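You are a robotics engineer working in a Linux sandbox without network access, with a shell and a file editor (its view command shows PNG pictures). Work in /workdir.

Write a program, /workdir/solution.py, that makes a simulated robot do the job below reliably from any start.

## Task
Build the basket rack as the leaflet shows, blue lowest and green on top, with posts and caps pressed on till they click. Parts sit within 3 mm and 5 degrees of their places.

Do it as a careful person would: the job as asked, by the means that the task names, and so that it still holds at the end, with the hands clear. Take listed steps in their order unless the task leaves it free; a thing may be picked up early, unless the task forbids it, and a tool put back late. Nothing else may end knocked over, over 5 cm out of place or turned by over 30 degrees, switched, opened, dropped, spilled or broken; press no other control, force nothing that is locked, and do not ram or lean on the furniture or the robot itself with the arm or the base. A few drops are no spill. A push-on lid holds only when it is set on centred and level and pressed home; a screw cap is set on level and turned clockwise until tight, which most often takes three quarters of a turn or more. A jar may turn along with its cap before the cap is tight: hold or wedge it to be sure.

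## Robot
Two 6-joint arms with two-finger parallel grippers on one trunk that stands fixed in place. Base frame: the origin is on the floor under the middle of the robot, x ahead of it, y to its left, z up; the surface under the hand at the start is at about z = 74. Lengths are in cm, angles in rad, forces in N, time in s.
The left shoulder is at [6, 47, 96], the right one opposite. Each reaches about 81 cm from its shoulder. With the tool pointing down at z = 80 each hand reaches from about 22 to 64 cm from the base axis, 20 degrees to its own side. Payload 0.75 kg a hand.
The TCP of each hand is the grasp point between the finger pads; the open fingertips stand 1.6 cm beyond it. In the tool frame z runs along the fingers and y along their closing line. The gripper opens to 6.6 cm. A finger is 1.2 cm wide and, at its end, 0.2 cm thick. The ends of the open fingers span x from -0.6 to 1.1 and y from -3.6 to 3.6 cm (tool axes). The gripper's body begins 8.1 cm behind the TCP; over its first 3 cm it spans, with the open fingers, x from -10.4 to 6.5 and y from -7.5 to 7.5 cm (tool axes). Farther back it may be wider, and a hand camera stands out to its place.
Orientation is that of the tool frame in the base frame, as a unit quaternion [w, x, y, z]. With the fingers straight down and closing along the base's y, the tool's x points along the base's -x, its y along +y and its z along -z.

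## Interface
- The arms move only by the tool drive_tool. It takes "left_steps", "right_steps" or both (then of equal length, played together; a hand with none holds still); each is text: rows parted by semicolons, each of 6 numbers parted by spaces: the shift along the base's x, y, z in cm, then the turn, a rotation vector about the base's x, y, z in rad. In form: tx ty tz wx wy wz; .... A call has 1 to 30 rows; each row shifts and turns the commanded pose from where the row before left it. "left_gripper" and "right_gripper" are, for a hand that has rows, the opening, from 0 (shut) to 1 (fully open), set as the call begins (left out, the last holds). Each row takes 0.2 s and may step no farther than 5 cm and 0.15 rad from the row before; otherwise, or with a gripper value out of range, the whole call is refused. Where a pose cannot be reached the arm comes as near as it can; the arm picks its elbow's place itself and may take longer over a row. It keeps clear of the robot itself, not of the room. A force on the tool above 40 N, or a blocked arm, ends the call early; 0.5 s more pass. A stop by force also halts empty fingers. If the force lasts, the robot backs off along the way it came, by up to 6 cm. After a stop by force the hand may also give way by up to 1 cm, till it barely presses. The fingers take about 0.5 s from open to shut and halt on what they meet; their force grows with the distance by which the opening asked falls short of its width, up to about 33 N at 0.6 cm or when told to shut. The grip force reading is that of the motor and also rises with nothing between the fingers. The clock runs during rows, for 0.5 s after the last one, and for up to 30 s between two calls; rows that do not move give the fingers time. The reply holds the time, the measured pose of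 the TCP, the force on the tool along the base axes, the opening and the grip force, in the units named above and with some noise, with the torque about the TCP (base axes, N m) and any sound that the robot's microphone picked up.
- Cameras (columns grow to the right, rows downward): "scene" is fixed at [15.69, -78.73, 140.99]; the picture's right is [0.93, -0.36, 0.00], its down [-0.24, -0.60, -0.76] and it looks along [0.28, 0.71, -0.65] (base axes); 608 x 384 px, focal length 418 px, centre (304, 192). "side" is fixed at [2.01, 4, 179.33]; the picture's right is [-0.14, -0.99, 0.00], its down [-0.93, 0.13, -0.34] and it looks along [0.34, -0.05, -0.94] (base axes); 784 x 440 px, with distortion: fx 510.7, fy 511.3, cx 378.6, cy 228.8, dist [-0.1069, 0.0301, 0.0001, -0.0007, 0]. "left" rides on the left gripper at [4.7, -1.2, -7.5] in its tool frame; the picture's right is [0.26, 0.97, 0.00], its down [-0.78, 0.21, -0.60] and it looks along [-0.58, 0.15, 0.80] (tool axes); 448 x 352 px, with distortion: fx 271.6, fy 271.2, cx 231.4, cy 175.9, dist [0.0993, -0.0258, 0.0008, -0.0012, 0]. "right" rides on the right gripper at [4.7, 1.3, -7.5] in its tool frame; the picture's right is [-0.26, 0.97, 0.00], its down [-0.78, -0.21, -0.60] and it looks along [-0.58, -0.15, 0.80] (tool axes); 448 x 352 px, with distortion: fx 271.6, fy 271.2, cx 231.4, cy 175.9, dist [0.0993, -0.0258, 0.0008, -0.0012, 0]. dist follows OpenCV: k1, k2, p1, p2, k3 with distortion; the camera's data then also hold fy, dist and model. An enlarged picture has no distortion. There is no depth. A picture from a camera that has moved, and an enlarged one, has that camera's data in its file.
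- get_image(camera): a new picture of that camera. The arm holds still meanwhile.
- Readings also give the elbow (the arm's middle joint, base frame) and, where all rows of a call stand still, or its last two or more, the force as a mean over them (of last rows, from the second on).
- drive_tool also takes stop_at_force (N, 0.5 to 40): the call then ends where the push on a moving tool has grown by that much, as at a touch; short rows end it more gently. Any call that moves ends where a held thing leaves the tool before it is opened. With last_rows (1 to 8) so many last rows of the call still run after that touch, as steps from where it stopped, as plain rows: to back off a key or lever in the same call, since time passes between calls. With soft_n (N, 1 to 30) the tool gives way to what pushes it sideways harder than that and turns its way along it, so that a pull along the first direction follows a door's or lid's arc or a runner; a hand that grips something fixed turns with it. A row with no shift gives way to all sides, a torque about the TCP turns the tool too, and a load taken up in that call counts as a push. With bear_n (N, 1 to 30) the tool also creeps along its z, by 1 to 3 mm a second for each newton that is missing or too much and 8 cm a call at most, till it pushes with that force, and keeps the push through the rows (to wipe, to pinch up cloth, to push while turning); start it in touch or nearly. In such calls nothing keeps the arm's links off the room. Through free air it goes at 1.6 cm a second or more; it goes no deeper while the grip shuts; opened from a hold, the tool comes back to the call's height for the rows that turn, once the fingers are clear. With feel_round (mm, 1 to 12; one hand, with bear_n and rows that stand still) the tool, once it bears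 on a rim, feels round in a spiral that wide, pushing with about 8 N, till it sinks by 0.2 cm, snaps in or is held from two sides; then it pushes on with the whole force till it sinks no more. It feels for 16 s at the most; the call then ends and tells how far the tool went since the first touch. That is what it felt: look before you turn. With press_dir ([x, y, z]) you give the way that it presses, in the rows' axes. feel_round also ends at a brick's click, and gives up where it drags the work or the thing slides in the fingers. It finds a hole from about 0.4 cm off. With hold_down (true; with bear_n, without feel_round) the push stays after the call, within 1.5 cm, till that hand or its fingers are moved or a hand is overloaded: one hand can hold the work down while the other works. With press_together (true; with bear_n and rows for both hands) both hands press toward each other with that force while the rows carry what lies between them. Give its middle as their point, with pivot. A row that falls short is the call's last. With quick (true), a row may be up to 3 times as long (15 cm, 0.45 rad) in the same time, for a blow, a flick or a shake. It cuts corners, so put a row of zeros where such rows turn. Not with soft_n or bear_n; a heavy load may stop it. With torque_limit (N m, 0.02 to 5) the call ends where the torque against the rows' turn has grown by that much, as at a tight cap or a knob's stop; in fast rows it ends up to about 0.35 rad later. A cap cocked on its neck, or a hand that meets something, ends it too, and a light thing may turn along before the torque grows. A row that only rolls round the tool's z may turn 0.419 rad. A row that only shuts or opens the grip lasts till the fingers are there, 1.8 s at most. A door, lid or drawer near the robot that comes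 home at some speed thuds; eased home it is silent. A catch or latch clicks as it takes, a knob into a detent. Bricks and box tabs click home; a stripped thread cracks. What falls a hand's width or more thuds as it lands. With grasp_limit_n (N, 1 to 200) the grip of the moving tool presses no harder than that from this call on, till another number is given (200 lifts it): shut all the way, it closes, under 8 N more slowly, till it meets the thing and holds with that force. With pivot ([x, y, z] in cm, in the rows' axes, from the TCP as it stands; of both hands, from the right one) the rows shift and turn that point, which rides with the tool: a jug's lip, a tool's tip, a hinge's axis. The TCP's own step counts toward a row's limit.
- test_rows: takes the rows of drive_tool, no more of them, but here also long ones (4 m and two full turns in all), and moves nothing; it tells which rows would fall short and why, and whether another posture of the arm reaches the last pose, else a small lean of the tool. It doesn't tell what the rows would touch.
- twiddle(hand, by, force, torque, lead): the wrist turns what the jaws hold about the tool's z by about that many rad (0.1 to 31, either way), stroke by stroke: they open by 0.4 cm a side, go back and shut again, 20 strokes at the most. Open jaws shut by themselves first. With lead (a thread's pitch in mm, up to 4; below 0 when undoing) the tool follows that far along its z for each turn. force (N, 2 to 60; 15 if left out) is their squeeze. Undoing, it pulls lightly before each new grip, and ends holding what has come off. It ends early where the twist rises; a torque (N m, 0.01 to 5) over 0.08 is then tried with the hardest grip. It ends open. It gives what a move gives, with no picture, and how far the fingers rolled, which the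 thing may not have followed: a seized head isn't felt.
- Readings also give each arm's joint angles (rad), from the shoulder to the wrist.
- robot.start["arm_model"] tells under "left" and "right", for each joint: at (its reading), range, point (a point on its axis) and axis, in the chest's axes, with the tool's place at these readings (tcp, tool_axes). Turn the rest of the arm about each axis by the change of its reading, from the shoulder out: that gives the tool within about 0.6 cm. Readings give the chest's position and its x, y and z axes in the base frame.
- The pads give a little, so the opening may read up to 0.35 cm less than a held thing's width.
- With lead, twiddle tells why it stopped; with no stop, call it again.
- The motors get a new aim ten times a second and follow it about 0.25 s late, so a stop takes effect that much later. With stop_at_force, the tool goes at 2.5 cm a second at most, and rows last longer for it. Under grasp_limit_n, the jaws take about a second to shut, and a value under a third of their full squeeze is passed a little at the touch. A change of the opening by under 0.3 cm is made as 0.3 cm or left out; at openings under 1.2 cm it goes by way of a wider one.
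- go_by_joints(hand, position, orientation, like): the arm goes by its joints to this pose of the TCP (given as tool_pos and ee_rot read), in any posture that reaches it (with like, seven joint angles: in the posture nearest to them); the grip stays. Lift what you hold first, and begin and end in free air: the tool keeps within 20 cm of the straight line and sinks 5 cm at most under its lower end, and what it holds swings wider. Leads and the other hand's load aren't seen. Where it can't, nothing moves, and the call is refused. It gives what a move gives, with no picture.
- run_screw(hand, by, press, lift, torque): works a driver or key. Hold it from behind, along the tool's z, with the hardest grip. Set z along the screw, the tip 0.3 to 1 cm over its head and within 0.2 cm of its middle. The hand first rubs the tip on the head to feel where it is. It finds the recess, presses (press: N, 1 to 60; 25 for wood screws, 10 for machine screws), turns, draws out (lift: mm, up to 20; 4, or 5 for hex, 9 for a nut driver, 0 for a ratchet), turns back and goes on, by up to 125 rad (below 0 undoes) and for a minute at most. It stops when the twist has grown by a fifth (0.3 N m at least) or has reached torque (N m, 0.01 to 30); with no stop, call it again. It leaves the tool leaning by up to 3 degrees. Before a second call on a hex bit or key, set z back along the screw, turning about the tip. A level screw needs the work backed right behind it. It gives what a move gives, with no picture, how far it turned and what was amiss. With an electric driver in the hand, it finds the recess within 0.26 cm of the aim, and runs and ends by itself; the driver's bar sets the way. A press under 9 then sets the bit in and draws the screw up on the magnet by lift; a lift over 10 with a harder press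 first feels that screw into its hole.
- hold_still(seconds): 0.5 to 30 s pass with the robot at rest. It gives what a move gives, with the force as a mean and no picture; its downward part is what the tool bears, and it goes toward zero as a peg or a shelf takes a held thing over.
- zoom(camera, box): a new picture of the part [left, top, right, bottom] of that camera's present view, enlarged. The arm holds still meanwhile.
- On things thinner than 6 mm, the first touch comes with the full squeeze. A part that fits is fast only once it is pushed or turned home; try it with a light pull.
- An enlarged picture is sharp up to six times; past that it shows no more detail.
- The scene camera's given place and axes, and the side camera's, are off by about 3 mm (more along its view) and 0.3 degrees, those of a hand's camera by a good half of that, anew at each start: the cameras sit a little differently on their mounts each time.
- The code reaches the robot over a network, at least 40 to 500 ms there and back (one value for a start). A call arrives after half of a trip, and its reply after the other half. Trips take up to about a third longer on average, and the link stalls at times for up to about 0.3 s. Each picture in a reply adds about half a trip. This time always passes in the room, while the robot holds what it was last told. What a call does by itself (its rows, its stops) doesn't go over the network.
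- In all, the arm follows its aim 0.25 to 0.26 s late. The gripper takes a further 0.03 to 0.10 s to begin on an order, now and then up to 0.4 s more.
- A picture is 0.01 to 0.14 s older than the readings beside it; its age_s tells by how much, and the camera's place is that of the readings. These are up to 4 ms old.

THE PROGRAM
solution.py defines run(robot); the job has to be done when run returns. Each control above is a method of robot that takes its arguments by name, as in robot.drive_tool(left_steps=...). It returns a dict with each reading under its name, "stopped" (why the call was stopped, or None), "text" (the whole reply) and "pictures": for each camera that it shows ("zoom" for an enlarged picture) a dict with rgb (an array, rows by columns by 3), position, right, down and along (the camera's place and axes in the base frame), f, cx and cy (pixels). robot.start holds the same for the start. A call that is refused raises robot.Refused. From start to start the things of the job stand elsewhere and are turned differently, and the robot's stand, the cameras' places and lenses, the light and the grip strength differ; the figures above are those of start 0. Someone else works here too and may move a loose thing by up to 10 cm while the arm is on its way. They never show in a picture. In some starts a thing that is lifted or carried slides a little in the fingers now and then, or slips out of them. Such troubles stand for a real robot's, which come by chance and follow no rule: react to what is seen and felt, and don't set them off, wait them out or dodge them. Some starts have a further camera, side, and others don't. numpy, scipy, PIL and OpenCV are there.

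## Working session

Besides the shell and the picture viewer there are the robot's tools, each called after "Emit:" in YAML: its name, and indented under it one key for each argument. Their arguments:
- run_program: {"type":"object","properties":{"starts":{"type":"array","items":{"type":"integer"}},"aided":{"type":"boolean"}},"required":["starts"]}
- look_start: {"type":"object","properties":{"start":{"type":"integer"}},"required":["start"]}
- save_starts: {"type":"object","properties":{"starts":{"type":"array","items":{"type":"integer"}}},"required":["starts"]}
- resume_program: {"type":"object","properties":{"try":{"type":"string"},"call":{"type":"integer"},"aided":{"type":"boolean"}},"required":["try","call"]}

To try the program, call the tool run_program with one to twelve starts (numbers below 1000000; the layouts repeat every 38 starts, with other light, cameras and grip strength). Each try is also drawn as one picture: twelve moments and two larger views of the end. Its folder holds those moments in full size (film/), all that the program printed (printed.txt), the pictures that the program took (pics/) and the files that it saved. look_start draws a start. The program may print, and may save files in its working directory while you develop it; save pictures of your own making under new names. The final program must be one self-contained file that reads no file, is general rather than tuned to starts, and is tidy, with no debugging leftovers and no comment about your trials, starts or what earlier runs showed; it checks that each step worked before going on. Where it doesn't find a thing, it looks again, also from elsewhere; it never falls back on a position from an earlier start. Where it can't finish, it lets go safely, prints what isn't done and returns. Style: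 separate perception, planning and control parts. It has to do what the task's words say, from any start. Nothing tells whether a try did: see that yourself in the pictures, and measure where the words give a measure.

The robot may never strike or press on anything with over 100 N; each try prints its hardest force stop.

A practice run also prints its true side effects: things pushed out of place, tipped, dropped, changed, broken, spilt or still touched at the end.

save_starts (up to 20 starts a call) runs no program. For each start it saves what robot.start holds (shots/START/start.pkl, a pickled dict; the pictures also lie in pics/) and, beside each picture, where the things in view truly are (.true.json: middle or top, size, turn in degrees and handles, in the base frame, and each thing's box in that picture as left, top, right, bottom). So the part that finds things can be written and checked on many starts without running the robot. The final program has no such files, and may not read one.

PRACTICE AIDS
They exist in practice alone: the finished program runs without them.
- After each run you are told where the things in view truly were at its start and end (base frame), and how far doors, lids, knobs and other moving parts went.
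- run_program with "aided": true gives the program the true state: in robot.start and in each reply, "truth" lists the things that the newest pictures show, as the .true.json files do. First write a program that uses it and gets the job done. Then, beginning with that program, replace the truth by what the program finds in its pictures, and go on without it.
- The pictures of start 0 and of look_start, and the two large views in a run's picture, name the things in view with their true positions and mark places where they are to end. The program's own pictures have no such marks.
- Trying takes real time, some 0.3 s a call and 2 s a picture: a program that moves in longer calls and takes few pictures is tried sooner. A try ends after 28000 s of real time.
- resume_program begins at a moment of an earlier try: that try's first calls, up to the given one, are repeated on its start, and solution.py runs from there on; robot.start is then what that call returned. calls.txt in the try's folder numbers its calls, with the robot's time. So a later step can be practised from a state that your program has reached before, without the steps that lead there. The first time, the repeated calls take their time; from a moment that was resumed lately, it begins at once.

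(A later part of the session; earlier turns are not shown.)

```bash
cd /workdir && sed -n 270,502p src/g0_task.py
```

```text
            self.loose.remove(self.held)
            self.holder = self.held = None
        for arm in self.arms.values():
            self.withdraw(arm)
            arm.reset_aim()
        if self.holder:
            focus = self.focus
            self.set_down(self.origin)
            self.focus = focus

    # ---- Seating a part

    def seated_tool(self, stance, seat):
        """The tool pose that puts the held part on its seat, nearest to the planned one."""
        kind = self.held.kind
        pose = self.rack.pose @ seat
        if kind in ("post", "cap"):
            turn = inverse(pose) @ stance.tool @ self.hold
            pose = pose @ turn_z(math.atan2(turn[1, 0] - turn[0, 1], turn[0, 0] + turn[1, 1]))
        elif pose[:3, 0] @ stance.part_pose[:3, 0] < 0:
            pose = pose @ turn_z(math.pi)
        return pose @ inverse(self.hold)

    def align(self, stance, seat, offset, tolerance):
        """Brings the held part to an offset from its seat, by sight; gives the seated tool pose."""
        arm = self.holder
        for _ in range(4):
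            self.measure_held((self.rack.pose @ seat)[:3, 3])
            tool = self.seated_tool(stance, seat)
            error = norm(difference(shifted(tool, offset), arm.tool) * ERROR_WEIGHTS)
            if error > 0.5:
                self.slide(arm, shifted(tool, offset + 0.2 * UP), 0.3)
            arm.settle(shifted(tool, offset), tolerance)
            if error < 2.5 * tolerance:
                break
        return tool

    def seat_held(self, stance, seat):
        arm, body = self.holder, self.held
        kind, entry = body.kind, ENTRY[body.kind]
        clicks, fine = kind in ("post", "cap"), kind in ("divider", "cup")
        aside = 0.6 * -stance.part_pose[:3, 1] if kind == "cup" else np.zeros(3)
        self.focus = stance.part_pose[:3, 3]
        self.travel(arm, stance.room.posture(shifted(stance.tool, stance.lift)))
        if not clicks or stance.tool[2, 0] < -0.3:      # with the camera underneath, the seat is out of its view
            self.watch(self.other(arm), self.focus + 3 * UP, 28.0, 0.6)
        if not fine:
            self.slide(arm, shifted(stance.tool, (entry + 1.5) * UP))
        if kind == "cup":
            self.align(stance, seat, aside + (entry + 0.6) * UP, 0.2)
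        for attempt in range(ATTEMPTS):
            heard = arm.clicks
            if attempt == 2:
                self.watch(self.other(arm), self.focus + UP, 22.0, 0.4)
            tool = self.align(stance, seat, (entry + 0.4) * UP, 0.06 if fine else 0.1)
            if arm.lower(shifted(tool, (entry - 0.7) * UP), 0.4 if fine else 0.6) < 0.3:
                if not fine:
                    break
                self.measure_held((self.rack.pose @ seat)[:3, 3])
                tool = self.seated_tool(stance, seat)
                if norm(difference(tool, arm.tool) * (1, 1, 0, 6, 6, 6)) < 0.35:
                    break
            self.slide(arm, shifted(arm.tool, 1.5 * UP), 0.3)
        else:
            raise Setback(f"the {kind} doesn't go into its seat")
        arm.lower(tool, 0.8)
        if clicks and arm.clicks == heard and not arm.press(CLICK_FORCES):
            raise Setback(f"the {kind} doesn't click")
        if kind in ("basket", "divider"):
            arm.press((6,))
        body.set_pose(self.rack.pose @ seat)
        if clicks:
            self.count_in(body, seat)
        self.let_go(stance)
        if not clicks:
            self.inspect(body, seat)
            self.count_in(body, seat)

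    def count_in(self, body, seat):
        self.loose.remove(body)
        self.rack.add(body, seat)

    # ---- Choosing what to do

    def seats_for(self, body):
        """The number of the step that a loose body is for, and the seats on its side of the rack."""
        vacant = [(stage, seat) for stage, (kind, colour, seats) in enumerate(STEPS)
                  if (kind, colour) == (body.kind, body.colour) for seat in self.rack.vacant(seats)]
        sides = [(self.rack.pose @ seat)[1, 3] > self.rack.pose[1, 3] for _, seat in vacant]
        rank = sum(other.middle[1] < body.middle[1] for other in self.parts(body.kind, body.colour))
        own = [item for item, side in zip(vacant, sides) if side == sorted(sides)[rank]]
        return own[0][0], [seat for stage, seat in own if stage == own[0][0]]

    def grasps(self, kind, skewed=False):
        """The grasps on a kind of part; those like one that has just failed cost more."""
        return [grasp._replace(cost=grasp.cost + sum(norm(grasp.pose[:3, :3] - failed.pose[:3, :3]) < 0.2
                                                     for failed in self.fumbled))
                for grasp in grasps_of(kind) + far_grasps_of(kind) * skewed]

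    def serves(self, body, pose, limit=HANDY - 1):
        """Whether a body could go straight from a pose to its seat when its turn comes."""
        stage, seats = self.seats_for(body)
        if stage == self.rack.stage():
            stage, seats = None, [self.rack.farthest(seats)]
        return bool(plan_transfer(lambda side, _: self.room(side, body, stage), [Body(body.kind, body.colour, pose)],
                                  [self.rack.pose @ seat for seat in seats], limit))

    def set_aside(self, body, anywhere=True, leave=False):
        """Moves a body to a free spot that serves it, or else anywhere; tells whether it could.

        With leave, its present place has to end up free.
        """
        others = [other for other in self.scene if leave or other is not body]
        shoulders = [arm.model.shoulder for arm in self.arms.values()]
        spots = list(free_spots(self.region, self.rack.pose, body, others, shoulders))
        grasps = self.grasps(body.kind, skewed=True)
        fallback = plan_transfer(self.room, [body], sum(spots[:12], []), UTMOST, grasps)
        if fallback is None:
            return False
        serving = filter(None, ([pose for pose in spot if self.serves(body, pose)] for spot in spots))
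        transfers = (plan_transfer(self.room, [body], poses, fallback.cost + 2.5, grasps) for poses in serving)
        transfer = next(filter(None, transfers), fallback if anywhere else None)
        if transfer:
            self.pick(transfer)
            self.set_down(transfer.place)
        return transfer is not None

    def fetch(self, bodies, goal):
        """Picks up one of the bodies in a grasp that suits the goal pose; gives the stance there."""
        def plan(bodies, limit):
            return plan_transfer(self.room, bodies, [goal], limit, self.grasps(bodies[0].kind))

        if not bodies:
            raise Setback("the part is missing")
        for _ in range(5):
            transfer = plan(bodies, HANDY)
            bodies = sorted(bodies, key=lambda body: 0 if transfer else pick_cost(self.room, body, HANDY))
            if transfer is None and self.set_aside(bodies[0], anywhere=False):
                transfer = plan(bodies[:1], UTMOST)
            transfer = transfer or plan(bodies, UTMOST)
            if transfer:
                self.pick(transfer)
                return transfer.place
            nearest = sorted(self.loose, key=lambda body: (
                body not in bodies, norm(body.middle - bodies[0].middle) - body.shape.radius))
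            if not any(self.set_aside(body, leave=True) for body in nearest[:len(bodies) + 4]):
                break
        raise Setback(f"no grasp on the {bodies[0].kind} is in reach")

    def in_the_way(self, body):
        """Whether a body lies where the rack is to stand, or will never again be as easy to reach."""
        stage = self.rack.stage()
        if stage == 0 and body.colour != "blue" and footprint_gap(self.rack.pose, body) < SITE_MARGIN - 0.3:
            return True
        if body.kind == "basket":
            return False
        later = UTMOST
        for k in range(stage, 1 + max(k for k, step in enumerate(STEPS) if step[0] == body.kind)):
            later = pick_cost(functools.partial(self.room, stage=k + 1), body, later)
            if later < HANDY:
                return False
        return pick_cost(self.room, body, later - 0.5) < later - 0.5

    def make_room(self):
        """Clears the way for the next step, and passes parts across while the rack is still low."""
        pending = list(filter(self.in_the_way, self.loose))
        while moved := next(filter(self.set_aside, pending), None):
            pending.remove(moved)
        if self.rack.stage() == 1:
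            for body in self.parts("cap", "white") + self.parts("cup", "yellow"):
                if not self.serves(body, body.pose, HANDY + 1):
                    self.set_aside(body, anywhere=False)
        self.prepared = self.rack.stage()

    def set_base(self):
        self.make_room()
        stance = self.fetch(self.parts("basket", "blue"), self.rack.pose)
        blue = self.held
        self.set_down(stance)
        self.rack.move(blue.pose)
        self.count_in(blue, np.eye(4))

    def mount(self):
        """Puts the next part on the rack; of several seats, the farthest comes first."""
        if self.prepared < self.rack.stage():
            self.make_room()
        kind, colour, seats = STEPS[self.rack.stage()]
        seat = self.rack.farthest(self.rack.vacant(seats))
        bodies = self.parts(kind, colour)
        meant = [body for body in bodies if any(seat is own for own in self.seats_for(body)[1])]
        self.seat_held(self.fetch(meant or bodies, self.rack.pose @ seat), seat)

    def insist(self, step):
        """Does a step; after a setback, takes stock and tries again."""
        self.fumbled, self.origin = [], None
        for attempt in range(ATTEMPTS):
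            try:
                if attempt:
                    self.free_hands()
                    self.take_stock()
                return step()
            except Setback as setback:
                print(f"Setback: {setback}")
                if self.origin:
                    self.fumbled.append(self.origin.grasp)
        raise Setback("too many setbacks")

    def stand_clear(self):
        """Puts down what is held and parks the arms, as far as that can be done."""
        for step in (self.free_hands, *(functools.partial(self.park, arm) for arm in self.arms.values())):
            try:
                step()
            except Setback as setback:
                print(f"Setback: {setback}")

    def build(self):
        self.survey()
        self.insist(self.set_base)
        while self.rack.stage() < len(STEPS):
            self.insist(self.mount)


def run(robot):
    builder = Builder(robot)
    try:
        builder.build()
        print("The rack is built.")
    except Setback as setback:
        left = [f"{len(builder.rack.vacant(seats))} x {colour} {kind}" for kind, colour, seats in STEPS
                if builder.rack.vacant(seats)]
        print(f"Given up: {setback}. Not mounted: {', '.join(left)}.")
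    finally:
        builder.stand_clear()
```

```bash
cd /workdir && cat src/a0_head.py src/b0_kin.py src/b1_model.py src/c1_parts.py
```

```text
"""Builds the three-tier basket rack of the leaflet with two soft arms.

Perception fits shape models of the parts to picture edges, planning searches
grasps and paths with a model of the arms, and control steers a held part on to
its seat by what the hand's camera sees. Lengths are in cm, angles in rad.
"""
import collections
import copy
import functools
import heapq
import itertools
import math
import os

os.environ.setdefault("OPENBLAS_NUM_THREADS", "1")

import cv2
import numpy as np

cv2.setNumThreads(1)


# =============================================================================
# Geometry
# =============================================================================

X_AXIS, Y_AXIS, UP = np.eye(3)
norm = np.linalg.norm


def unit(v):
    return v / (norm(v, axis=-1, keepdims=True) + 1e-12)


def wrap(angle, period=2 * math.pi):
    return (angle + period / 2) % period - period / 2


def rotation(vector):
    """Rotation matrix of a rotation vector."""
    return cv2.Rodrigues(np.asarray(vector, float))[0]


def rotation_vector(matrix):
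    half = 0.5 * np.array([matrix[2, 1] - matrix[1, 2], matrix[0, 2] - matrix[2, 0],
                           matrix[1, 0] - matrix[0, 1]])
    if half @ half < 1e-7 and np.trace(matrix) > 0:
        return half
    return cv2.Rodrigues(np.ascontiguousarray(matrix))[0].ravel()


def frame(position=(0, 0, 0), axes=None):
    """Homogeneous 4 x 4 pose."""
    pose = np.eye(4)
    pose[:3, 3] = position
    if axes is not None:
        pose[:3, :3] = axes
    return pose


def turn_y(angle):
    c, s = math.cos(angle), math.sin(angle)
    return np.array([[c, 0, s, 0], [0, 1, 0, 0], [-s, 0, c, 0], [0, 0, 0, 1.0]])


def turn_z(angle):
    c, s = math.cos(angle), math.sin(angle)
    return np.array([[c, -s, 0, 0], [s, c, 0, 0], [0, 0, 1, 0], [0, 0, 0, 1.0]])


def inverse(pose):
    return frame(-pose[:3, :3].T @ pose[:3, 3], pose[:3, :3].T)


def apply(pose, points):
    return np.asarray(points, float) @ pose[:3, :3].T + pose[:3, 3]


def shifted(pose, offset):
    return frame(pose[:3, 3] + offset, pose[:3, :3])


def nudged(pose, step):
    """The pose shifted by step[:3] and turned about its own origin by step[3:]."""
    return frame(pose[:3, 3] + step[:3], rotation(step[3:]) @ pose[:3, :3])


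def difference(pose, origin):
    """The step with which nudged() takes origin to pose."""
    return np.concatenate([pose[:3, 3] - origin[:3, 3],
                           rotation_vector(pose[:3, :3] @ origin[:3, :3].T)])


def orthonormal(matrix):
    u, _, vt = np.linalg.svd(matrix)
    return u @ vt


def heading(vector):
    return math.atan2(vector[1], vector[0])


def swing(source, target):
    """The smallest rotation that takes one unit vector to another."""
    axis = np.cross(source, target)
    return rotation(unit(axis) * math.atan2(norm(axis), source @ target))


# =============================================================================
# Model of the arms
# =============================================================================

SIDES = ("left", "right")
UPPER_ARM = (5.955, 0.0, 30.0)
FOREARM = 30.0
HAND_LENGTH = 19.97
FULL_OPENING = 6.6
JOINT_LOW = np.array([-3.05, -1.81, 0.04, -3.05, -1.83, -3.05])
JOINT_HIGH = np.array([3.05, 1.22, 3.10, 3.05, 2.19, 3.05])
POINTING_DOWN = turn_y(math.pi)


class Chain:
    """Kinematics of an arm: waist, shoulder, elbow, forearm roll, wrist bend, wrist roll."""

    def __init__(self, shoulder):
        self.shoulder = np.asarray(shoulder, float)

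    def links(self, q):
        """Frames after each of the six joints, then the tool's."""
        waist = frame(self.shoulder) @ turn_z(q[0])
        upper = waist @ turn_y(q[1])
        fore = upper @ frame(UPPER_ARM) @ turn_y(q[2])
        rolled = fore @ frame((0, 0, FOREARM)) @ turn_z(q[3])
        wrist = rolled @ turn_y(q[4])
        hand = wrist @ turn_z(q[5])
        return waist, upper, fore, rolled, wrist, hand, hand @ frame((0, 0, HAND_LENGTH))

    def tool(self, q):
        return self.links(q)[-1]

    def axes(self, q):
        """A point on each joint's axis, the axes' directions, and the tool's pose."""
        links = self.links(q)
        points = np.array([link[:3, 3] for link in links[:6]])
        directions = np.array([link[:3, k] for link, k in zip(links, (2, 1, 1, 2, 1, 2))])
        return points, directions, links[-1]

    def jacobian(self, q):
        points, directions, tool = self.axes(q)
        return np.vstack([np.cross(directions, tool[:3, 3] - points).T, directions.T])

    def joints(self, pose, near=None):
        """Elbow-up joint angles for a tool pose, or None where it is out of reach."""
        wrist = pose[:3, 3] - HAND_LENGTH * pose[:3, 2] - self.shoulder
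        upper, kink = math.hypot(*UPPER_ARM), math.atan2(UPPER_ARM[0], UPPER_ARM[2])
        cosine = (wrist @ wrist - upper ** 2 - FOREARM ** 2) / (2 * upper * FOREARM)
        if abs(cosine) > 1:
            return None
        bend = math.acos(cosine)
        lean = (math.atan2(math.hypot(*wrist[:2]), wrist[2])
                - math.atan2(FOREARM * math.sin(bend), upper + FOREARM * cosine))
        m = (turn_z(heading(wrist)) @ turn_y(lean + bend)).T @ pose
        q = np.array([heading(wrist), lean - kink, bend + kink, math.atan2(m[1, 2], m[0, 2]),
                      math.atan2(math.hypot(m[0, 2], m[1, 2]), m[2, 2]),
                      math.atan2(m[2, 1], -m[2, 0])])
        if near is None:
            return q
        options = (near + wrap(q - near), near + wrap(flipped_wrist(q) - near))
        return min(options, key=lambda option: np.abs(option - near).sum())


def flipped_wrist(q):
    """The other set of wrist angles that gives the same tool pose."""
    return np.array([q[0], q[1], q[2], wrap(q[3] + math.pi), -q[4], wrap(q[5] + math.pi)])


# Link number, mass in kg and centre of mass in the link's frame.
LINK_MASSES = ((1, 0.8, (2, 0, 22)), (2, 0.32, (0, 0, 10)), (3, 0.41, (0, 0, -5)),
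               (4, 0.12, (0, 0, 4.5)), (5, 0.6, (-1.5, 0, 10)))


class ArmModel(Chain):
    """An arm's nominal chain, with a fitted account of how the real arm differs from it.

    Joint angles are "read" as the motors tell them or "true" as the links stand.
    """

    def __init__(self, side, start):
        given = start["arm_model"][side]
        super().__init__(np.round(np.add(start["chest position"], given["point"][1]), 1))
        self.side = side
        self.signs = np.array([-1, 1, 1, -1, 1, -1] if side == "left" else [1] * 6)
        tool = self.tool(self.from_readings(given["at"]))
        self.mount = inverse(tool) @ camera_pose(start["pictures"][side])
        # Joint offsets, their give under torque, the base's shift and tilt, the camera's seat.
        self.errors = Unknown([0.02] * 3 + [0.05] * 3 + [1e-5, 4e-4, 1e-3, 4e-3, 3e-3, 8e-3]
                              + [0.6, 0.25, 0.12, 0.004, 0.008, 1e-5] + [0.14] * 3 + [0.003] * 3)

    def from_readings(self, angles):
        return np.asarray(angles, float)[[0, 1, 3, 4, 5, 6]] * self.signs

    def gravity(self, q):
        """Torque of the arm's weight about each joint, in N m."""
        links = self.links(q)
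        points, directions, _ = self.axes(q)
        torque = np.zeros(6)
        for k, mass, centre in LINK_MASSES:
            lever = apply(links[k], centre) - points[:k + 1]
            torque[:k + 1] += 0.0981 * mass * (directions[:k + 1, 1] * lever[:, 0]
                                               - directions[:k + 1, 0] * lever[:, 1])
        return torque

    def base(self, errors=None):
        """The motion that takes the nominal chain to where the real one stands."""
        errors = self.errors.value if errors is None else errors
        return nudged(frame(self.shoulder), errors[12:18]) @ frame(-self.shoulder)

    def offsets(self, q):
        """True less read joint angles."""
        return self.errors.value[:6] + self.errors.value[6:12] * self.gravity(q)

    def true_tool(self, true_q):
        return self.base() @ self.tool(true_q)

    def true_joints(self, pose, near=None):
        return self.joints(inverse(self.base()) @ pose, near)

    def true_mount(self, errors=None):
        errors = self.errors.value if errors is None else errors
        return nudged(self.mount, errors[18:])

    def camera_placement(self, read_q):
        torque = self.gravity(read_q)
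        return Placement(lambda e: self.base(e) @ self.tool(read_q + e[:6] + e[6:12] * torque)
                         @ self.true_mount(e), self.errors)


TABLE = 74.0
WORK_AREA = np.array([[17.0, -68.0], [80.0, 62.0]])
CORNERS = np.array([(9.4, 6.4), (9.4, -6.4), (-9.4, -6.4), (-9.4, 6.4)])
BASKET_HEIGHT = 4.5
POST_LENGTH = 7.0
POST_RADIUS = 1.05
PEG_LENGTH = 1.2


def inside_work_area(points):
    return np.all((points[..., :2] > WORK_AREA[0]) & (points[..., :2] < WORK_AREA[1]), axis=-1)


def pegged_column(x, y, height, radius):
    return [(x, y, 0, height, radius, radius), (x, y, height, height + 1.03, 0.6, 0.6),
            (x, y, height + 1.03, height + PEG_LENGTH, 0.6, 0.44)]


def basket_shape():
    """Origin under the middle, x along the long walls."""
    blocks, cones = [block((-9.5, 9.5), (-6.5, 6.5), (0.02, 0.3))], []
    for s in (-1, 1):
        blocks.append(block((s * 9.27, s * 9.55), (-6.4, 6.4), (0, 4.45)))
        blocks.append(block((-9.4, 9.4), (s * 6.27, s * 6.55), (0, 4.45)))
    for (x, y), (sx, sy) in zip(CORNERS, np.sign(CORNERS)):
        blocks.append(block((sx * 0.2, sx * 0.5), (sy * 5.76, y), (0.1, 3.8)))
        cones += pegged_column(x, y, BASKET_HEIGHT, 1.1)
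    return Shape(blocks, cones)


def cup_shape():
    """Origin under the middle, the hook toward +y."""
    blocks = [block((-2.55, 2.55), ys, (0, 4.95)) for ys in ((-2.53, -2.28), (1.58, 1.83))]
    blocks += [block((s * 2.53, s * 2.78), (-2.28, 1.58), (0, 4.95)) for s in (-1, 1)]
    blocks += [block((-2.6, 2.6), (-2.35, 1.65), (0.02, 0.25)),
               block((-2, 2), (1.7, 2.58), (4.7, 4.96)), block((-2, 2), (2.29, 2.58), (3.25, 4.7))]
    return Shape(blocks, [(x, y, 0, 4.95, 0.3, 0.3) for x in (-2.47, 2.47) for y in (-2.22, 1.52)])


SHAPES = {
    "basket": basket_shape(),
    "cup": cup_shape(),
    "post": Shape(cones=pegged_column(0, 0, POST_LENGTH, POST_RADIUS)),
    "cap": Shape(cones=[(0, 0, 0, 1.65, 1.05, 1.05)], domes=[(0, 0, 1.65, 2.43, 1.05)]),
    "divider": Shape([block((-6.15, 6.15), (-0.15, 0.15), (0, 3.97)),
                      block((-4.9, 4.9), (-0.8, 0.8), (0, 0.22))]),
}


KIT = {("basket", "blue"): 1, ("basket", "pink"): 1, ("basket", "green"): 1, ("cup", "yellow"): 2,
       ("divider", "yellow"): 1, ("post", "white"): 8, ("cap", "white"): 4}


def resting(kind, turn):
    """Pose of a part so turned that it rests on z = 0 with its middle over the origin."""
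    shape, pose = SHAPES[kind], frame(axes=rotation(turn))
    return shifted(pose, -np.r_[apply(pose, shape.middle)[:2], apply(pose, shape.vertices)[:, 2].min()])


QUARTER = math.pi / 2
# The ways a part can rest, the usual one first, each with the yaw after which it looks the same.
RESTS = {kind: [(resting(kind, turn), period * math.pi) for turn, period in ways] for kind, ways in {
    "basket": [((0, 0, 0), 1)],
    "post": [((0, QUARTER, 0), 2), ((0, 0, 0), 0)],
    "cap": [((0, 0, 0), 0), ((0, QUARTER, 0), 2), ((0, math.pi, 0), 0)],
    "divider": [((0, 0, 0), 1), ((QUARTER + 0.17, 0, 0), 2)],
    "cup": [((0, 0, 0), 2), ((QUARTER, 0, 0), 2), ((0.22 - QUARTER, 0, 0), 2), ((0, QUARTER, 0), 2),
            ((0, -QUARTER, 0), 2), ((0, math.pi, 0), 2)],
}.items()}


def finger_shape(opening, margin=0.0):
    """Both fingers in the tool frame, grown by a margin."""
    gap, m = opening / 2, margin
    return Shape([taper(((-0.25 - m, 0.75 + m), (s * (gap - m), s * (gap + 0.2 + m)), 1.6 + m),
                        ((-2.8 - m, 2.5 + m), (s * (gap + 0.7 - m), s * (gap + 3.3 + m)), -5.2))
                  for s in (-1, 1)])


HAND = Shape([block((-2.2, 3.2), (-7.6, 7.6), (-10.3, -7.3)), block((3.2, 6.7), (-2.9, 2.9), (-10.0, -6.7)),
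              block((-4.0, 1.8), (-2.4, 2.4), (-13.5, -10.3)), block((-11.7, -2.2), (-2.4, 2.4), (-14.0, -8.6))],
             [(0, 0, -23.0, -13.5, 3.5, 3.5)])
ARM_LINK = Shape(cones=[(0, 0, -3.0, 33.0, 4.2, 4.2)])
PEDESTAL = Shape(cones=[(0, 0, -14.0, -4.0, 10.5, 10.5), (0, 0, -4.0, 4.0, 7.0, 7.0)])


def arm_solids(model, q):
    """Shapes and poses of an arm's parts, without the fingers."""
    base, links = model.base(), model.links(q)
    return [(HAND, base @ links[6]), (ARM_LINK, base @ links[2]),
            (ARM_LINK, base @ links[1] @ turn_y(0.1)), (PEDESTAL, base @ links[0])]


TIER = BASKET_HEIGHT + POST_LENGTH


def corner_seats(height):
    return [frame((x, y, height)) for x, y in CORNERS]


# The leaflet's steps: kind, colour and seats in the blue basket's frame.
STEPS = [
    ("basket", "blue", [np.eye(4)]),
    ("post", "white", corner_seats(BASKET_HEIGHT)),
    ("basket", "pink", [frame((0, 0, TIER))]),
    ("post", "white", corner_seats(TIER + BASKET_HEIGHT)),
    ("basket", "green", [frame((0, 0, 2 * TIER))]),
    ("cap", "white", corner_seats(2 * TIER + BASKET_HEIGHT)),
    ("divider", "yellow", [frame((0, 0, 2 * TIER + 0.3)) @ turn_z(QUARTER)]),
    ("cup", "yellow", [frame((s * 11.43, 0, 2 * TIER - 0.2)) @ turn_z(s * QUARTER) for s in (-1, 1)]),
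]
```

```bash
cd /workdir && cat src/e0_room.py src/e1_grasp.py
```

```text
# =============================================================================
# Planning: free space and paths
# =============================================================================

PLATFORM = Shape([block((-30.0, 17.8), (-61.0, 61.0), (60.0, 83.5))])
FOREARM_BODY = Shape(cones=[(0, 0, 0.0, 25.0, 3.0, 3.0)])
PARKED = np.array([0.0, -0.6, 1.6, 0.0, 1.8, 0.0])
LEAST_WRIST_BEND = 0.22


def probes_of(shape, spacing, pad):
    """Points on a shape's edges and round sides, each with the room it needs."""
    points = [shape.creases(spacing)[0], shape.blocks.reshape(-1, 3)]
    for x, y, z0, z1, r0, _ in shape.cones:
        points += [(x, y, z) + r0 * np.array([turn_z(a)[:3, 0] for a in np.arange(8) * math.pi / 4])
                   for z in np.arange(z0 + spacing, z1, spacing)]
    points = np.vstack(points)
    return np.column_stack([points, np.full(len(points), pad)])


def moved_probes(pose, probes):
    return np.column_stack([apply(pose, probes[:, :3]), probes[:, 3]])


@functools.lru_cache(None)
def hand_probes(opening):
    fingers = probes_of(finger_shape(opening), 0.7, 0.0)
    fingers[:, 3] = np.interp(fingers[:, 2], (-5, 1.6), (0.4, 0.1))
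    return np.vstack([fingers, probes_of(HAND, 2.0, 0.5)])


@functools.lru_cache(None)
def part_probes(kind):
    return probes_of(SHAPES[kind], 2.0 if kind == "basket" else 1.0, 0.0)


class Region:
    """The convex stretch of table under the parts and before the arms; other things may stand beyond it."""

    def __init__(self, bodies):
        points = np.vstack([apply(body.pose, body.shape.vertices)[:, :2] for body in bodies])
        points = np.vstack([points, *itertools.product((points[:, 0].min() + 6, 55), (-50, 50))])
        self.corners = cv2.convexHull(points.astype(np.float32))[:, 0].astype(float)
        self.normals = unit(np.roll(self.corners, -1, axis=0) - self.corners)[:, ::-1] * (1, -1)
        self.offsets = (self.normals * self.corners).sum(1)

    def depth(self, points):
        """How far inside the region the points lie."""
        return (self.offsets - points[..., :2] @ self.normals.T).min(-1)

    def room_ahead(self, points):
        """How far points are from where the leaflet or the carton may stand."""
        far = self.normals[:, 0] > 0.3
        room = (self.offsets[far] + 2.5 - points[:, :2] @ self.normals[far].T).min(1)
        return np.maximum(room, 57 - points[:, 0]) + 0.25 * (points[:, 2] - TABLE)


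class Room:
    """The space in which one arm can move among solids, given as shapes with poses."""

    def __init__(self, model, solids, region=None):
        self.model, self.region = model, region
        self.solids = [(shape, inverse(pose)) for shape, pose in solids]
        self.centres = np.array([apply(pose, shape.middle) for shape, pose in solids])
        self.radii = np.array([shape.radius for shape, _ in solids])
        self.base = model.base()
        self.to_chain = inverse(self.base)

    def posture(self, pose):
        """True joint angles that put the tool at a pose, or None."""
        q = self.model.joints(self.to_chain @ pose)
        if (q is None or (q < JOINT_LOW + 0.1).any() or (q > JOINT_HIGH - 0.06).any()
                or q[4] < LEAST_WRIST_BEND or q[2] < 0.45):
            return None
        return q

    def straight(self, start, end, step=2.5):
        """Postures along the straight way between two tool poses, or None."""
        way = difference(end, start)
        count = math.ceil(max(norm(way[:3]) / step, norm(way[3:]) / 0.2, 1))
        path = [self.posture(nudged(start, way * k / count)) for k in range(count + 1)]
        if any(q is None for q in path) or np.abs(np.diff(path, axis=0)).max() > 0.5:
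            return None
        return path

    def gap(self, probes, enough=2.0):
        """The least room that placed probes have, as far as it is less than enough."""
        points, pads = probes[:, :3], probes[:, 3]
        gaps = [enough]
        reach = np.sqrt(((points[:, None] - self.centres) ** 2).sum(-1)) - self.radii - pads[:, None]
        for k in np.flatnonzero(reach.min(0) < enough):
            (shape, to_local), close = self.solids[k], reach[:, k] < enough
            gaps.append((shape.distance(apply(to_local, points[close])) - pads[close]).min())
        return min(gaps)

    def clearance(self, q, opening, load=None, enough=2.0, floor=TABLE):
        """The least room round the arm in a posture; a load is given as probes in the tool frame."""
        links = [self.base @ link for link in self.model.links(q)]
        hand = hand_probes(round(opening, 1))
        hand = hand if load is None else np.vstack([hand, load])
        ahead = hand[:, 2] > -14.5
        hand = moved_probes(links[6], hand)
        spine = np.linspace(links[2][:3, 3], links[3][:3, 3], 9)
        probes = np.vstack([hand, np.column_stack([spine, np.full(9, 4.8)])])
        points, pads = probes[:, :3], probes[:, 3]
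        room = np.minimum(np.minimum(points[:, 2] - floor, 68 - np.abs(points[:, 1])),
                          PLATFORM.distance(points))
        if self.region:
            room = np.minimum(room, self.region.room_ahead(points))
        own = [(shape.distance(apply(inverse(pose), hand[ahead, :3])) - hand[ahead, 3]).min() + spare
               for shape, pose, spare in ((FOREARM_BODY, links[2], 0), (PEDESTAL, links[0], 0))]
        if min(own) < 0:
            return min(own)
        return min((room - pads).min(), self.gap(probes, enough))

    def passable(self, start, end, opening, load, wanted, margins):
        """Whether the joints can run straight between two postures that have the given room."""
        sweep = np.abs(end - start) @ (65, 65, 50, 22, 28, 13 if load is None else 16)
        done = 0.0
        while done < sweep:
            need = min(wanted, margins[0] + wanted * done / 15, margins[1] + wanted * (sweep - done) / 15)
            room = self.clearance(start + (end - start) * done / sweep, opening, load, 7.0)
            if room < need:
                return False
            done += max(1.5, 1.5 * room)
        return True

    def stopovers(self, q):
        """Postures higher up and farther back than one."""
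        tool = self.base @ self.model.tool(q)
        back = unit((self.model.shoulder - tool[:3, 3]) * (1, 1, 0))
        postures = [self.posture(shifted(tool, rise * UP + retreat * back))
                    for rise, retreat in ((7, 0), (15, 3), (8, 12), (26, 8), (32, 20))]
        postures += [self.posture(shifted(tool, -9 * tool[:3, 2])), q - (0, 0.3, 0, 0, 0, 0),
                     q - (0, 0.65, 0, 0, 0, 0), np.r_[q[0], PARKED[1:3], q[3:]],
                     np.r_[q[0], PARKED[1:5], q[5]]]
        return [posture for posture in postures if posture is not None]

    def route(self, start, end, opening, load=None, thorough=True):
        """A way between two postures, or None; if need be a narrower one through scattered stopovers."""
        nodes = [start, end, *self.stopovers(start), *self.stopovers(end), PARKED]
        way = self.quickest(nodes, opening, load, 1.2)
        if way or not thorough:
            return way
        scatter = np.random.default_rng(0).normal(size=(30, 6)) * (4, 4, 5, 0.25, 0.25, 0.5) + np.r_[12 * UP, 0, 0, 0]
        more = [self.posture(nudged(self.model.true_tool(q), step)) for q in (start, end) for step in scatter]
        return self.quickest(nodes + [q for q in more if q is not None], opening, load, 0.6)

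    def quickest(self, nodes, opening, load, wanted):
        """The quickest way from the first posture to the second by way of the others, or None."""
        spans = np.abs(np.array(nodes)[:, None] - nodes) * (1.6, 1.6, 1.3, 1, 1, 1)
        costs = norm(spans, axis=-1) + 0.15

        @functools.lru_cache(None)
        def margin(k):
            room = self.clearance(nodes[k], opening, load)
            return room - 0.15 if k < 2 else wanted if room > wanted else None

        queue, reached = [(costs[0, 1], 0.0, (0,))], set()
        while queue:
            _, cost, way = heapq.heappop(queue)
            here = way[-1]
            if here in reached or margin(here) is None or len(way) > 1 and not self.passable(
                    nodes[way[-2]], nodes[here], opening, load, wanted, (margin(way[-2]), margin(here))):
                continue
            if here == 1:
                return [nodes[k] for k in way[1:]]
            reached.add(here)
            for k in set(range(len(nodes))) - reached:
                heapq.heappush(queue, (cost + costs[here, k] + (k != 1) * costs[k, 1],
                                       cost + costs[here, k], (*way, k)))
        return None


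def parking_posture(model, eyes):
    """A raised posture in which an arm hides little of the work from cameras at the given places."""
    spots = np.array([*itertools.product((28, 42, 56), np.arange(-45, 46, 15), [TABLE]),
                      *itertools.product((28, 36, 44), (-12, 0, 12), (80, 92, 104))], float)

    def cost(q):
        solids = [*arm_solids(model, q), (finger_shape(FULL_OPENING), model.tool(q))]
        hidden = [np.any([shape.cast(apply(inverse(pose), eye), (spots - eye) @ pose[:3, :3])[0] < 1
                          for shape, pose in solids], 0) for eye in eyes]
        return np.sum(hidden) + norm(q - PARKED)
    return min((np.array([waist, lean, elbow, 0, bend, 0]) * model.signs for waist in (0, -0.35, -0.7)
                for lean, elbow, bend in ((-0.6, 1.6, 1.8), (-0.6, 2.3, 1.2), (-0.9, 2.2, 1.5))), key=cost)


# =============================================================================
# Planning: grasps and places
# =============================================================================

# The pose is the tool's in the part's frame; with a skew, the shutting fingers turn the part by so much.
Grasp = collections.namedtuple("Grasp", "pose width cost skew", defaults=[0.0])
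Transfer = collections.namedtuple("Transfer", "cost side grasp pick place")
FINGER_END = np.array([0.25, 0.0, 1.6])
STANDOFF = 6.0
SITE_MARGIN = 1.5


def grasp_pose(end, closing, along):
    """The tool pose with the middle of the fingers' ends at a point."""
    return frame(end, np.column_stack([np.cross(closing, along), closing, along])) @ frame(-FINGER_END)


def round_grasps(height, slant, beyond, cost):
    """Across a post or cap, slanted from its axis, the fingers ending so far beyond that axis.

    The grasp with the camera underneath costs more, since it shows less of the seat.
    """
    along = np.array([math.sin(slant), 0, -math.cos(slant)])
    return [Grasp(grasp_pose(height * UP + beyond * along, sign * Y_AXIS, along), 2.1, cost + extra)
            for sign, extra in ((-1, 0), (1, 0.6 + 1.2 * slant))]


def wall_grasps(rim, normal, inward, lean, depth, cost, width=0.3):
    """Across a wall, reaching over a point of its rim and leaning along it."""
    along = rotation(lean * normal) @ inward
    end = rim + depth * inward + 0.6 * depth * (along / math.cos(lean) - inward)
    return [Grasp(grasp_pose(end, sign * normal, along), width, cost + 0.8 * lean ** 2) for sign in (-1, 1)]


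@functools.lru_cache(None)
def grasps_of(kind):
    grasps, leans = [], np.radians([0, -15, 15, -30, 30, -42, 42, -54, 54])
    if kind == "post":
        for slant in np.radians([38, 50, 62, 76, 90, 110, 126, 140]):
            for (height, cost), (below, extra) in itertools.product(
                    ((4.6, 0), (5.6, 0.4), (3.4, 0.5), (1.8, 2.0)), ((0.78, 0), (0.42, 2.0))):
                beyond = (below - 0.5 * abs(math.cos(slant))) / math.sin(slant)
                grasps += round_grasps(height, slant, beyond, cost + extra + 1.2 * abs(slant - 0.87)
                                       + 3 * max(slant - QUARTER, 0))
        grasps += round_grasps(6.0, 0.0, 1.0, 0.8) + round_grasps(5.6, 0.35, 1.0, 0.5)
    elif kind == "cap":
        for slant in np.radians([0, 14, 28, 40, 52, 70, 90]):
            grasps += round_grasps(1.1, slant, 0.62, 0.5 * slant)
    elif kind == "basket":
        rims = [(np.array([s * 9.41, 0, 4.45]), X_AXIS, 0.2) for s in (-1, 1)]
        rims += [(np.array([x, s * 6.41, 4.45]), Y_AXIS, 0) for s in (-1, 1) for x in (-4.4, 4.4)]
        for (rim, normal, cost), lean in itertools.product(rims, leans):
            grasps += wall_grasps(rim, normal, -UP, lean, 3.0 * math.cos(lean), cost)
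    elif kind == "divider":
        for (x, cost), lean in itertools.product(((0, 0), (-2.5, 0.8), (2.5, 0.8), (-4.8, 5), (4.8, 5)), leans):
            grasps += wall_grasps(np.array([x, 0, 3.97]), Y_AXIS, -UP, lean, 2.6 * math.cos(lean), cost)
    else:
        rims = [(np.array([0, -2.4, 4.95]), Y_AXIS, 0)]
        rims += [(np.array([s * 2.66, -0.35, 4.95]), X_AXIS, 0.2) for s in (-1, 1)]
        for (rim, normal, cost), lean in itertools.product(rims, leans[:7]):
            grasps += wall_grasps(rim, normal, -UP, lean, 2.1 * math.cos(lean) ** 2, cost, 0.25)
        for lean in np.radians(np.arange(-60, 91, 15)):
            along = rotation(lean * X_AXIS) @ -UP
            grasps += [Grasp(grasp_pose((0, -0.35, 3.1) + 0.7 * along, sign * X_AXIS, along), 5.55,
                             0.3 + 0.2 * abs(lean)) for sign in (-1, 1)]
    return [grasp for grasp in grasps if fits_part(kind, grasp.pose, grasp.width + 0.7)]


@functools.lru_cache(None)
def far_grasps_of(kind):
    """Skewed grasps for a long part that lies across the arm's way at the end of its reach."""
    return [grasp._replace(skew=skew, cost=grasp.cost + 3 + 4 * abs(skew))
            for grasp in grasps_of(kind) if kind in ("post", "divider") and 0.4 < abs(grasp.pose[2, 2]) < 0.8
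            for skew in (-0.3, 0.3, -0.55, 0.55, -0.8, 0.8)]


def fits_part(kind, tool, opening):
    """Whether the open hand, placed in a part's frame, stays clear of that part."""
    probes = moved_probes(tool, hand_probes(round(opening, 1)))
    return (SHAPES[kind].distance(probes[:, :3]) - probes[:, 3]).min() > 0.05


def equivalents(kind, pose):
    """The poses in which a part looks the same as in this one."""
    if kind in ("post", "cap"):
        down = -pose[2, :3]
        if abs(down[2]) < 0.7:
            return [pose @ turn_z(heading(down) + spin) for spin in (0, -0.16, 0.16, -0.33, 0.33)]
        return [pose @ turn_z(spin) for spin in np.arange(24) * math.pi / 12]
    return [pose] if kind == "cup" else [pose, pose @ turn_z(math.pi)]


def discomfort(q):
    """How poorly a posture suits fine work: a straight wrist or elbow, or joints near their ends."""
    excess = np.array([0.6 - q[4], q[4] - 1.8, 1.2 - q[2], abs(q[3]) - 2.0, abs(q[5]) - 2.4])
    return np.maximum(excess, 0) @ (3, 2, 2, 2, 3) + 0.12 * abs(q[3]) + 0.08 * abs(q[5])


class Stance:
    """The hand at a part in one pose, with the opening and the way by which it comes and goes."""

    def __init__(self, room, subject, kind, part_pose, grasp):
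        self.room, self.subject, self.kind, self.grasp = room, subject, kind, grasp
        self.part_pose, self.tool = part_pose, part_pose @ grasp.pose
        if grasp.skew:
            pivot = frame(apply(self.tool, FINGER_END - UP))
            self.tool = pivot @ turn_z(grasp.skew) @ inverse(pivot) @ self.tool
        self.q = room.posture(self.tool) if self.tool[2, 2] < 0.1 else None
        self.cost = np.inf if self.q is None else discomfort(self.q)
        self.examined = False
        self.opening = self.way = self.lift = None

    def examine(self):
        """Adds what the surroundings cost."""
        if not self.examined:
            self.examined = True
            self.cost += self.choose_opening()
            if self.cost < np.inf:
                self.cost += self.choose_ways()

    def choose_opening(self):
        best = np.inf
        for spare, cost in ((0.7, 1.2), (1.2, 0.35), (1.8, 0)):
            opening = min(self.grasp.width + spare + 5 * abs(self.grasp.skew), FULL_OPENING)
            probes = moved_probes(self.tool, hand_probes(round(opening, 1)))
            if (probes[:, 2] - probes[:, 3]).min() < TABLE:
                break
            room = self.room.clearance(self.q, opening, enough=0.7, floor=0)
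            if room < 0:
                break
            cost += 2 * (0.7 - room)
            if cost < best and fits_part(self.kind, inverse(self.part_pose) @ self.tool, opening):
                best, self.opening = cost, opening
        return best

    def is_free(self, offset, opening, load=None):
        path = self.room.straight(self.tool, shifted(self.tool, offset), 2.0)
        return path is not None and all(
            self.room.clearance(q, opening, enough=0.7, floor=0) > min(0.2 * k, 0.5)
            and (load is None or self.room.gap(moved_probes(self.room.model.true_tool(q), load), 0) > -0.1)
            for k, q in enumerate(path[1:]))

    def choose_ways(self):
        closing, back = self.tool[:3, 1], -self.tool[:3, 2]
        up = unit(UP - closing * closing[2])
        inward = unit((self.room.model.shoulder - self.tool[:3, 3]) * (1, 1, 0))
        load = moved_probes(inverse(self.grasp.pose), part_probes(self.kind))
        ways = (STANDOFF * way for way in (unit(up + back), back, up))
        self.way = next((way for way in ways if self.is_free(way, self.opening)), None)
        if self.way is None:
            return np.inf
        lifts = (7 * UP, 6 * UP + 2 * inward)
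        self.lift = next((lift for lift in lifts if self.is_free(lift, self.grasp.width, load)), None)
        return np.inf if self.lift is None else float(self.lift is not lifts[0])


def cheapest(stances, limit):
    """The stance that costs least, if less than the limit; examines no more than needed."""
    while stances:
        stance = min(stances, key=lambda item: item.cost)
        if stance.cost >= limit:
            break
        if stance.examined:
            return stance
        stance.examine()
    return None


def plan_transfer(rooms, bodies, goals, limit, grasps=None):
    """The best way to take one of some like bodies to one of some poses, or None.

    rooms(side, body) gives an arm's room without that body.
    """
    kind, options, best = bodies[0].kind, [], None
    for side in SIDES:
        sources = [(room, body, pose) for body in bodies for room in [rooms(side, body)]
                   for pose in equivalents(kind, body.pose)]
        room = rooms(side, bodies[0] if len(bodies) == 1 else None)
        targets = [(room, k, pose) for k, goal in enumerate(goals) for pose in equivalents(kind, goal)]
        for grasp in grasps or grasps_of(kind):
            if grasp.cost >= limit:
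                continue
            picks = [Stance(room, body, kind, pose, grasp) for room, body, pose in sources]
            options.append((grasp.cost + min(pick.cost for pick in picks), side, grasp, picks, targets))
    for bound, side, grasp, picks, targets in sorted(options, key=lambda option: option[0]):
        if bound >= limit:
            break
        pick = cheapest(picks, limit - grasp.cost)
        place = pick and cheapest([Stance(room, k, kind, pose, grasp._replace(skew=0))
                                   for room, k, pose in targets], limit - grasp.cost - pick.cost)
        if place:
            limit = grasp.cost + pick.cost + place.cost
            best = Transfer(limit, side, grasp, pick, place)
    return best


def pick_cost(rooms, body, limit):
    """What it costs to pick up a body at best, up to a limit."""
    places = [(room, pose) for side in SIDES for room in [rooms(side, body)]
              for pose in equivalents(body.kind, body.pose)]
    for grasp in sorted(grasps_of(body.kind) + far_grasps_of(body.kind), key=lambda grasp: grasp.cost):
        if grasp.cost < limit:
            stances = [Stance(room, body, body.kind, pose, grasp) for room, pose in places]
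            stance = cheapest(stances, limit - grasp.cost)
            limit = grasp.cost + stance.cost if stance else limit
    return limit


def footprint_gaps(pose, points):
    """How far points are from the footprint of a basket at a pose, seen from above."""
    return norm(np.maximum(np.abs(apply(inverse(pose), points)[..., :2]) - (10.5, 7.5), 0), axis=-1)


def footprint_gap(pose, body):
    return footprint_gaps(pose, apply(body.pose, part_probes(body.kind)[:, :3])).min()


def choose_site(region, bodies):
    """A pose for the blue basket where both arms can build on it, with little to clear away."""
    def cost(site):
        x, y, turn = site
        pose = frame((x, y, TABLE)) @ turn_z(QUARTER + turn)
        gaps = np.array([footprint_gap(pose, body) for body in bodies])
        effort = np.array([12.0 if body.kind == "basket" else 1.0 for body in bodies])
        overhang = region.corners[:, 0].min() - apply(pose, SHAPES["basket"].corners)[:, 0].min()
        return (effort @ (gaps < SITE_MARGIN) + 0.25 * (gaps < 5).sum() + 3 * max(overhang, 0)
                + ((x - 36) / 4) ** 2 + (y / 3.5) ** 2 + (turn / 0.35) ** 2)
    x, y, turn = min(itertools.product(np.arange(30, 44, 1.5), np.arange(-6, 6.1, 1.5),
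                                       np.linspace(-0.36, 0.36, 5)), key=cost)
    return frame((x, y, TABLE)) @ turn_z(QUARTER + turn)


def free_spots(region, site, body, others, shoulders):
    """For the handiest places on the table, some way apart, the poses in which a body fits there."""
    cell = 0.5
    taken = np.ones((np.ptp(WORK_AREA, axis=0) / cell).astype(int), np.uint8)
    for other in others:
        corners = (apply(other.pose, other.shape.vertices)[:, :2] - WORK_AREA[0]) / cell
        cv2.fillConvexPoly(taken, cv2.convexHull(np.round(corners[:, ::-1]).astype(np.int32)), 0)
    distances = cell * cv2.distanceTransform(taken, cv2.DIST_L2, 5)
    spots = np.array(list(itertools.product(np.arange(24, 58, 1.5), np.arange(-58, 54, 1.5), [TABLE])))
    reach = np.min([norm(spots[:, :2] - shoulder[:2], axis=1) for shoulder in shoulders], 0)
    remote = (0.06 * np.abs(reach - 42) + 0.02 * norm(spots - body.middle, axis=1)
              + 0.15 * np.maximum(32 - spots[:, 0], 0))
    rest, period = RESTS[body.kind][0]
    turns = [turn_z(yaw) @ rest for yaw in np.linspace(0, period, max(1, round(period / 0.52)), False)]
    costs = []
    for turn in turns:
        outline = np.unique(np.round(apply(turn, part_probes(body.kind)[:, :3]) * (1, 1, 0)), axis=0)
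        points = spots[:, None] + outline
        cells = np.clip(np.round((points[..., :2] - WORK_AREA[0]) / cell).astype(int),
                        0, np.array(taken.shape) - 1)
        room = distances[cells[..., 0], cells[..., 1]].min(1)
        aloof = footprint_gaps(site, points).min(1)
        fits = (room > 1.4) & (aloof > 3) & (region.depth(points).min(1) > 0)
        costs.append(np.where(fits, remote + 0.5 * np.maximum(4 - room, 0) + 0.2 * np.maximum(11 - aloof, 0),
                              np.inf))
    costs = np.array(costs)
    while costs.min() < np.inf:
        k = costs.min(0).argmin()
        yield [frame(spots[k]) @ turn for turn, cost in zip(turns, costs[:, k]) if cost < costs.min() + 1]
        costs[:, norm(spots - spots[k], axis=1) < 7] = np.inf


def vantage(room, start, target, distance, steepness):
    """A route to a posture from which the hand's camera sees a point about so steeply, or None."""
    to_tool = frame(axes=rotation((-0.25, 0, 0))) @ inverse(room.model.mount)
    options = []
    for azimuth, elevation in itertools.product(np.arange(12) * math.pi / 6, (0.35, 0.7, 1.05, 1.35)):
        sight = frame(target) @ turn_z(azimuth) @ turn_y(QUARTER + elevation) @ frame((0, 0, -distance))
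        postures = [room.posture(sight @ turn_z(roll) @ to_tool) for roll in np.arange(8) * math.pi / 4]
        postures = [q for q in postures if q is not None]
        if postures:
            line = np.column_stack([np.linspace(sight[:3, 3], target, 12)[:8], np.zeros(8)])
            value = 0.5 * room.gap(line, 5.0) - 2 * abs(math.sin(elevation) - steepness)
            options += [(0.35 * norm(q - start) + 0.3 * discomfort(q) - value, q) for q in postures]
    free = (q for _, q in sorted(options, key=lambda option: option[0])
            if room.clearance(q, FULL_OPENING, enough=4.0) > 3.5)
    routes = (room.route(start, q, FULL_OPENING, thorough=False) for q in itertools.islice(free, 4))
    return next(filter(None, routes), None)
```

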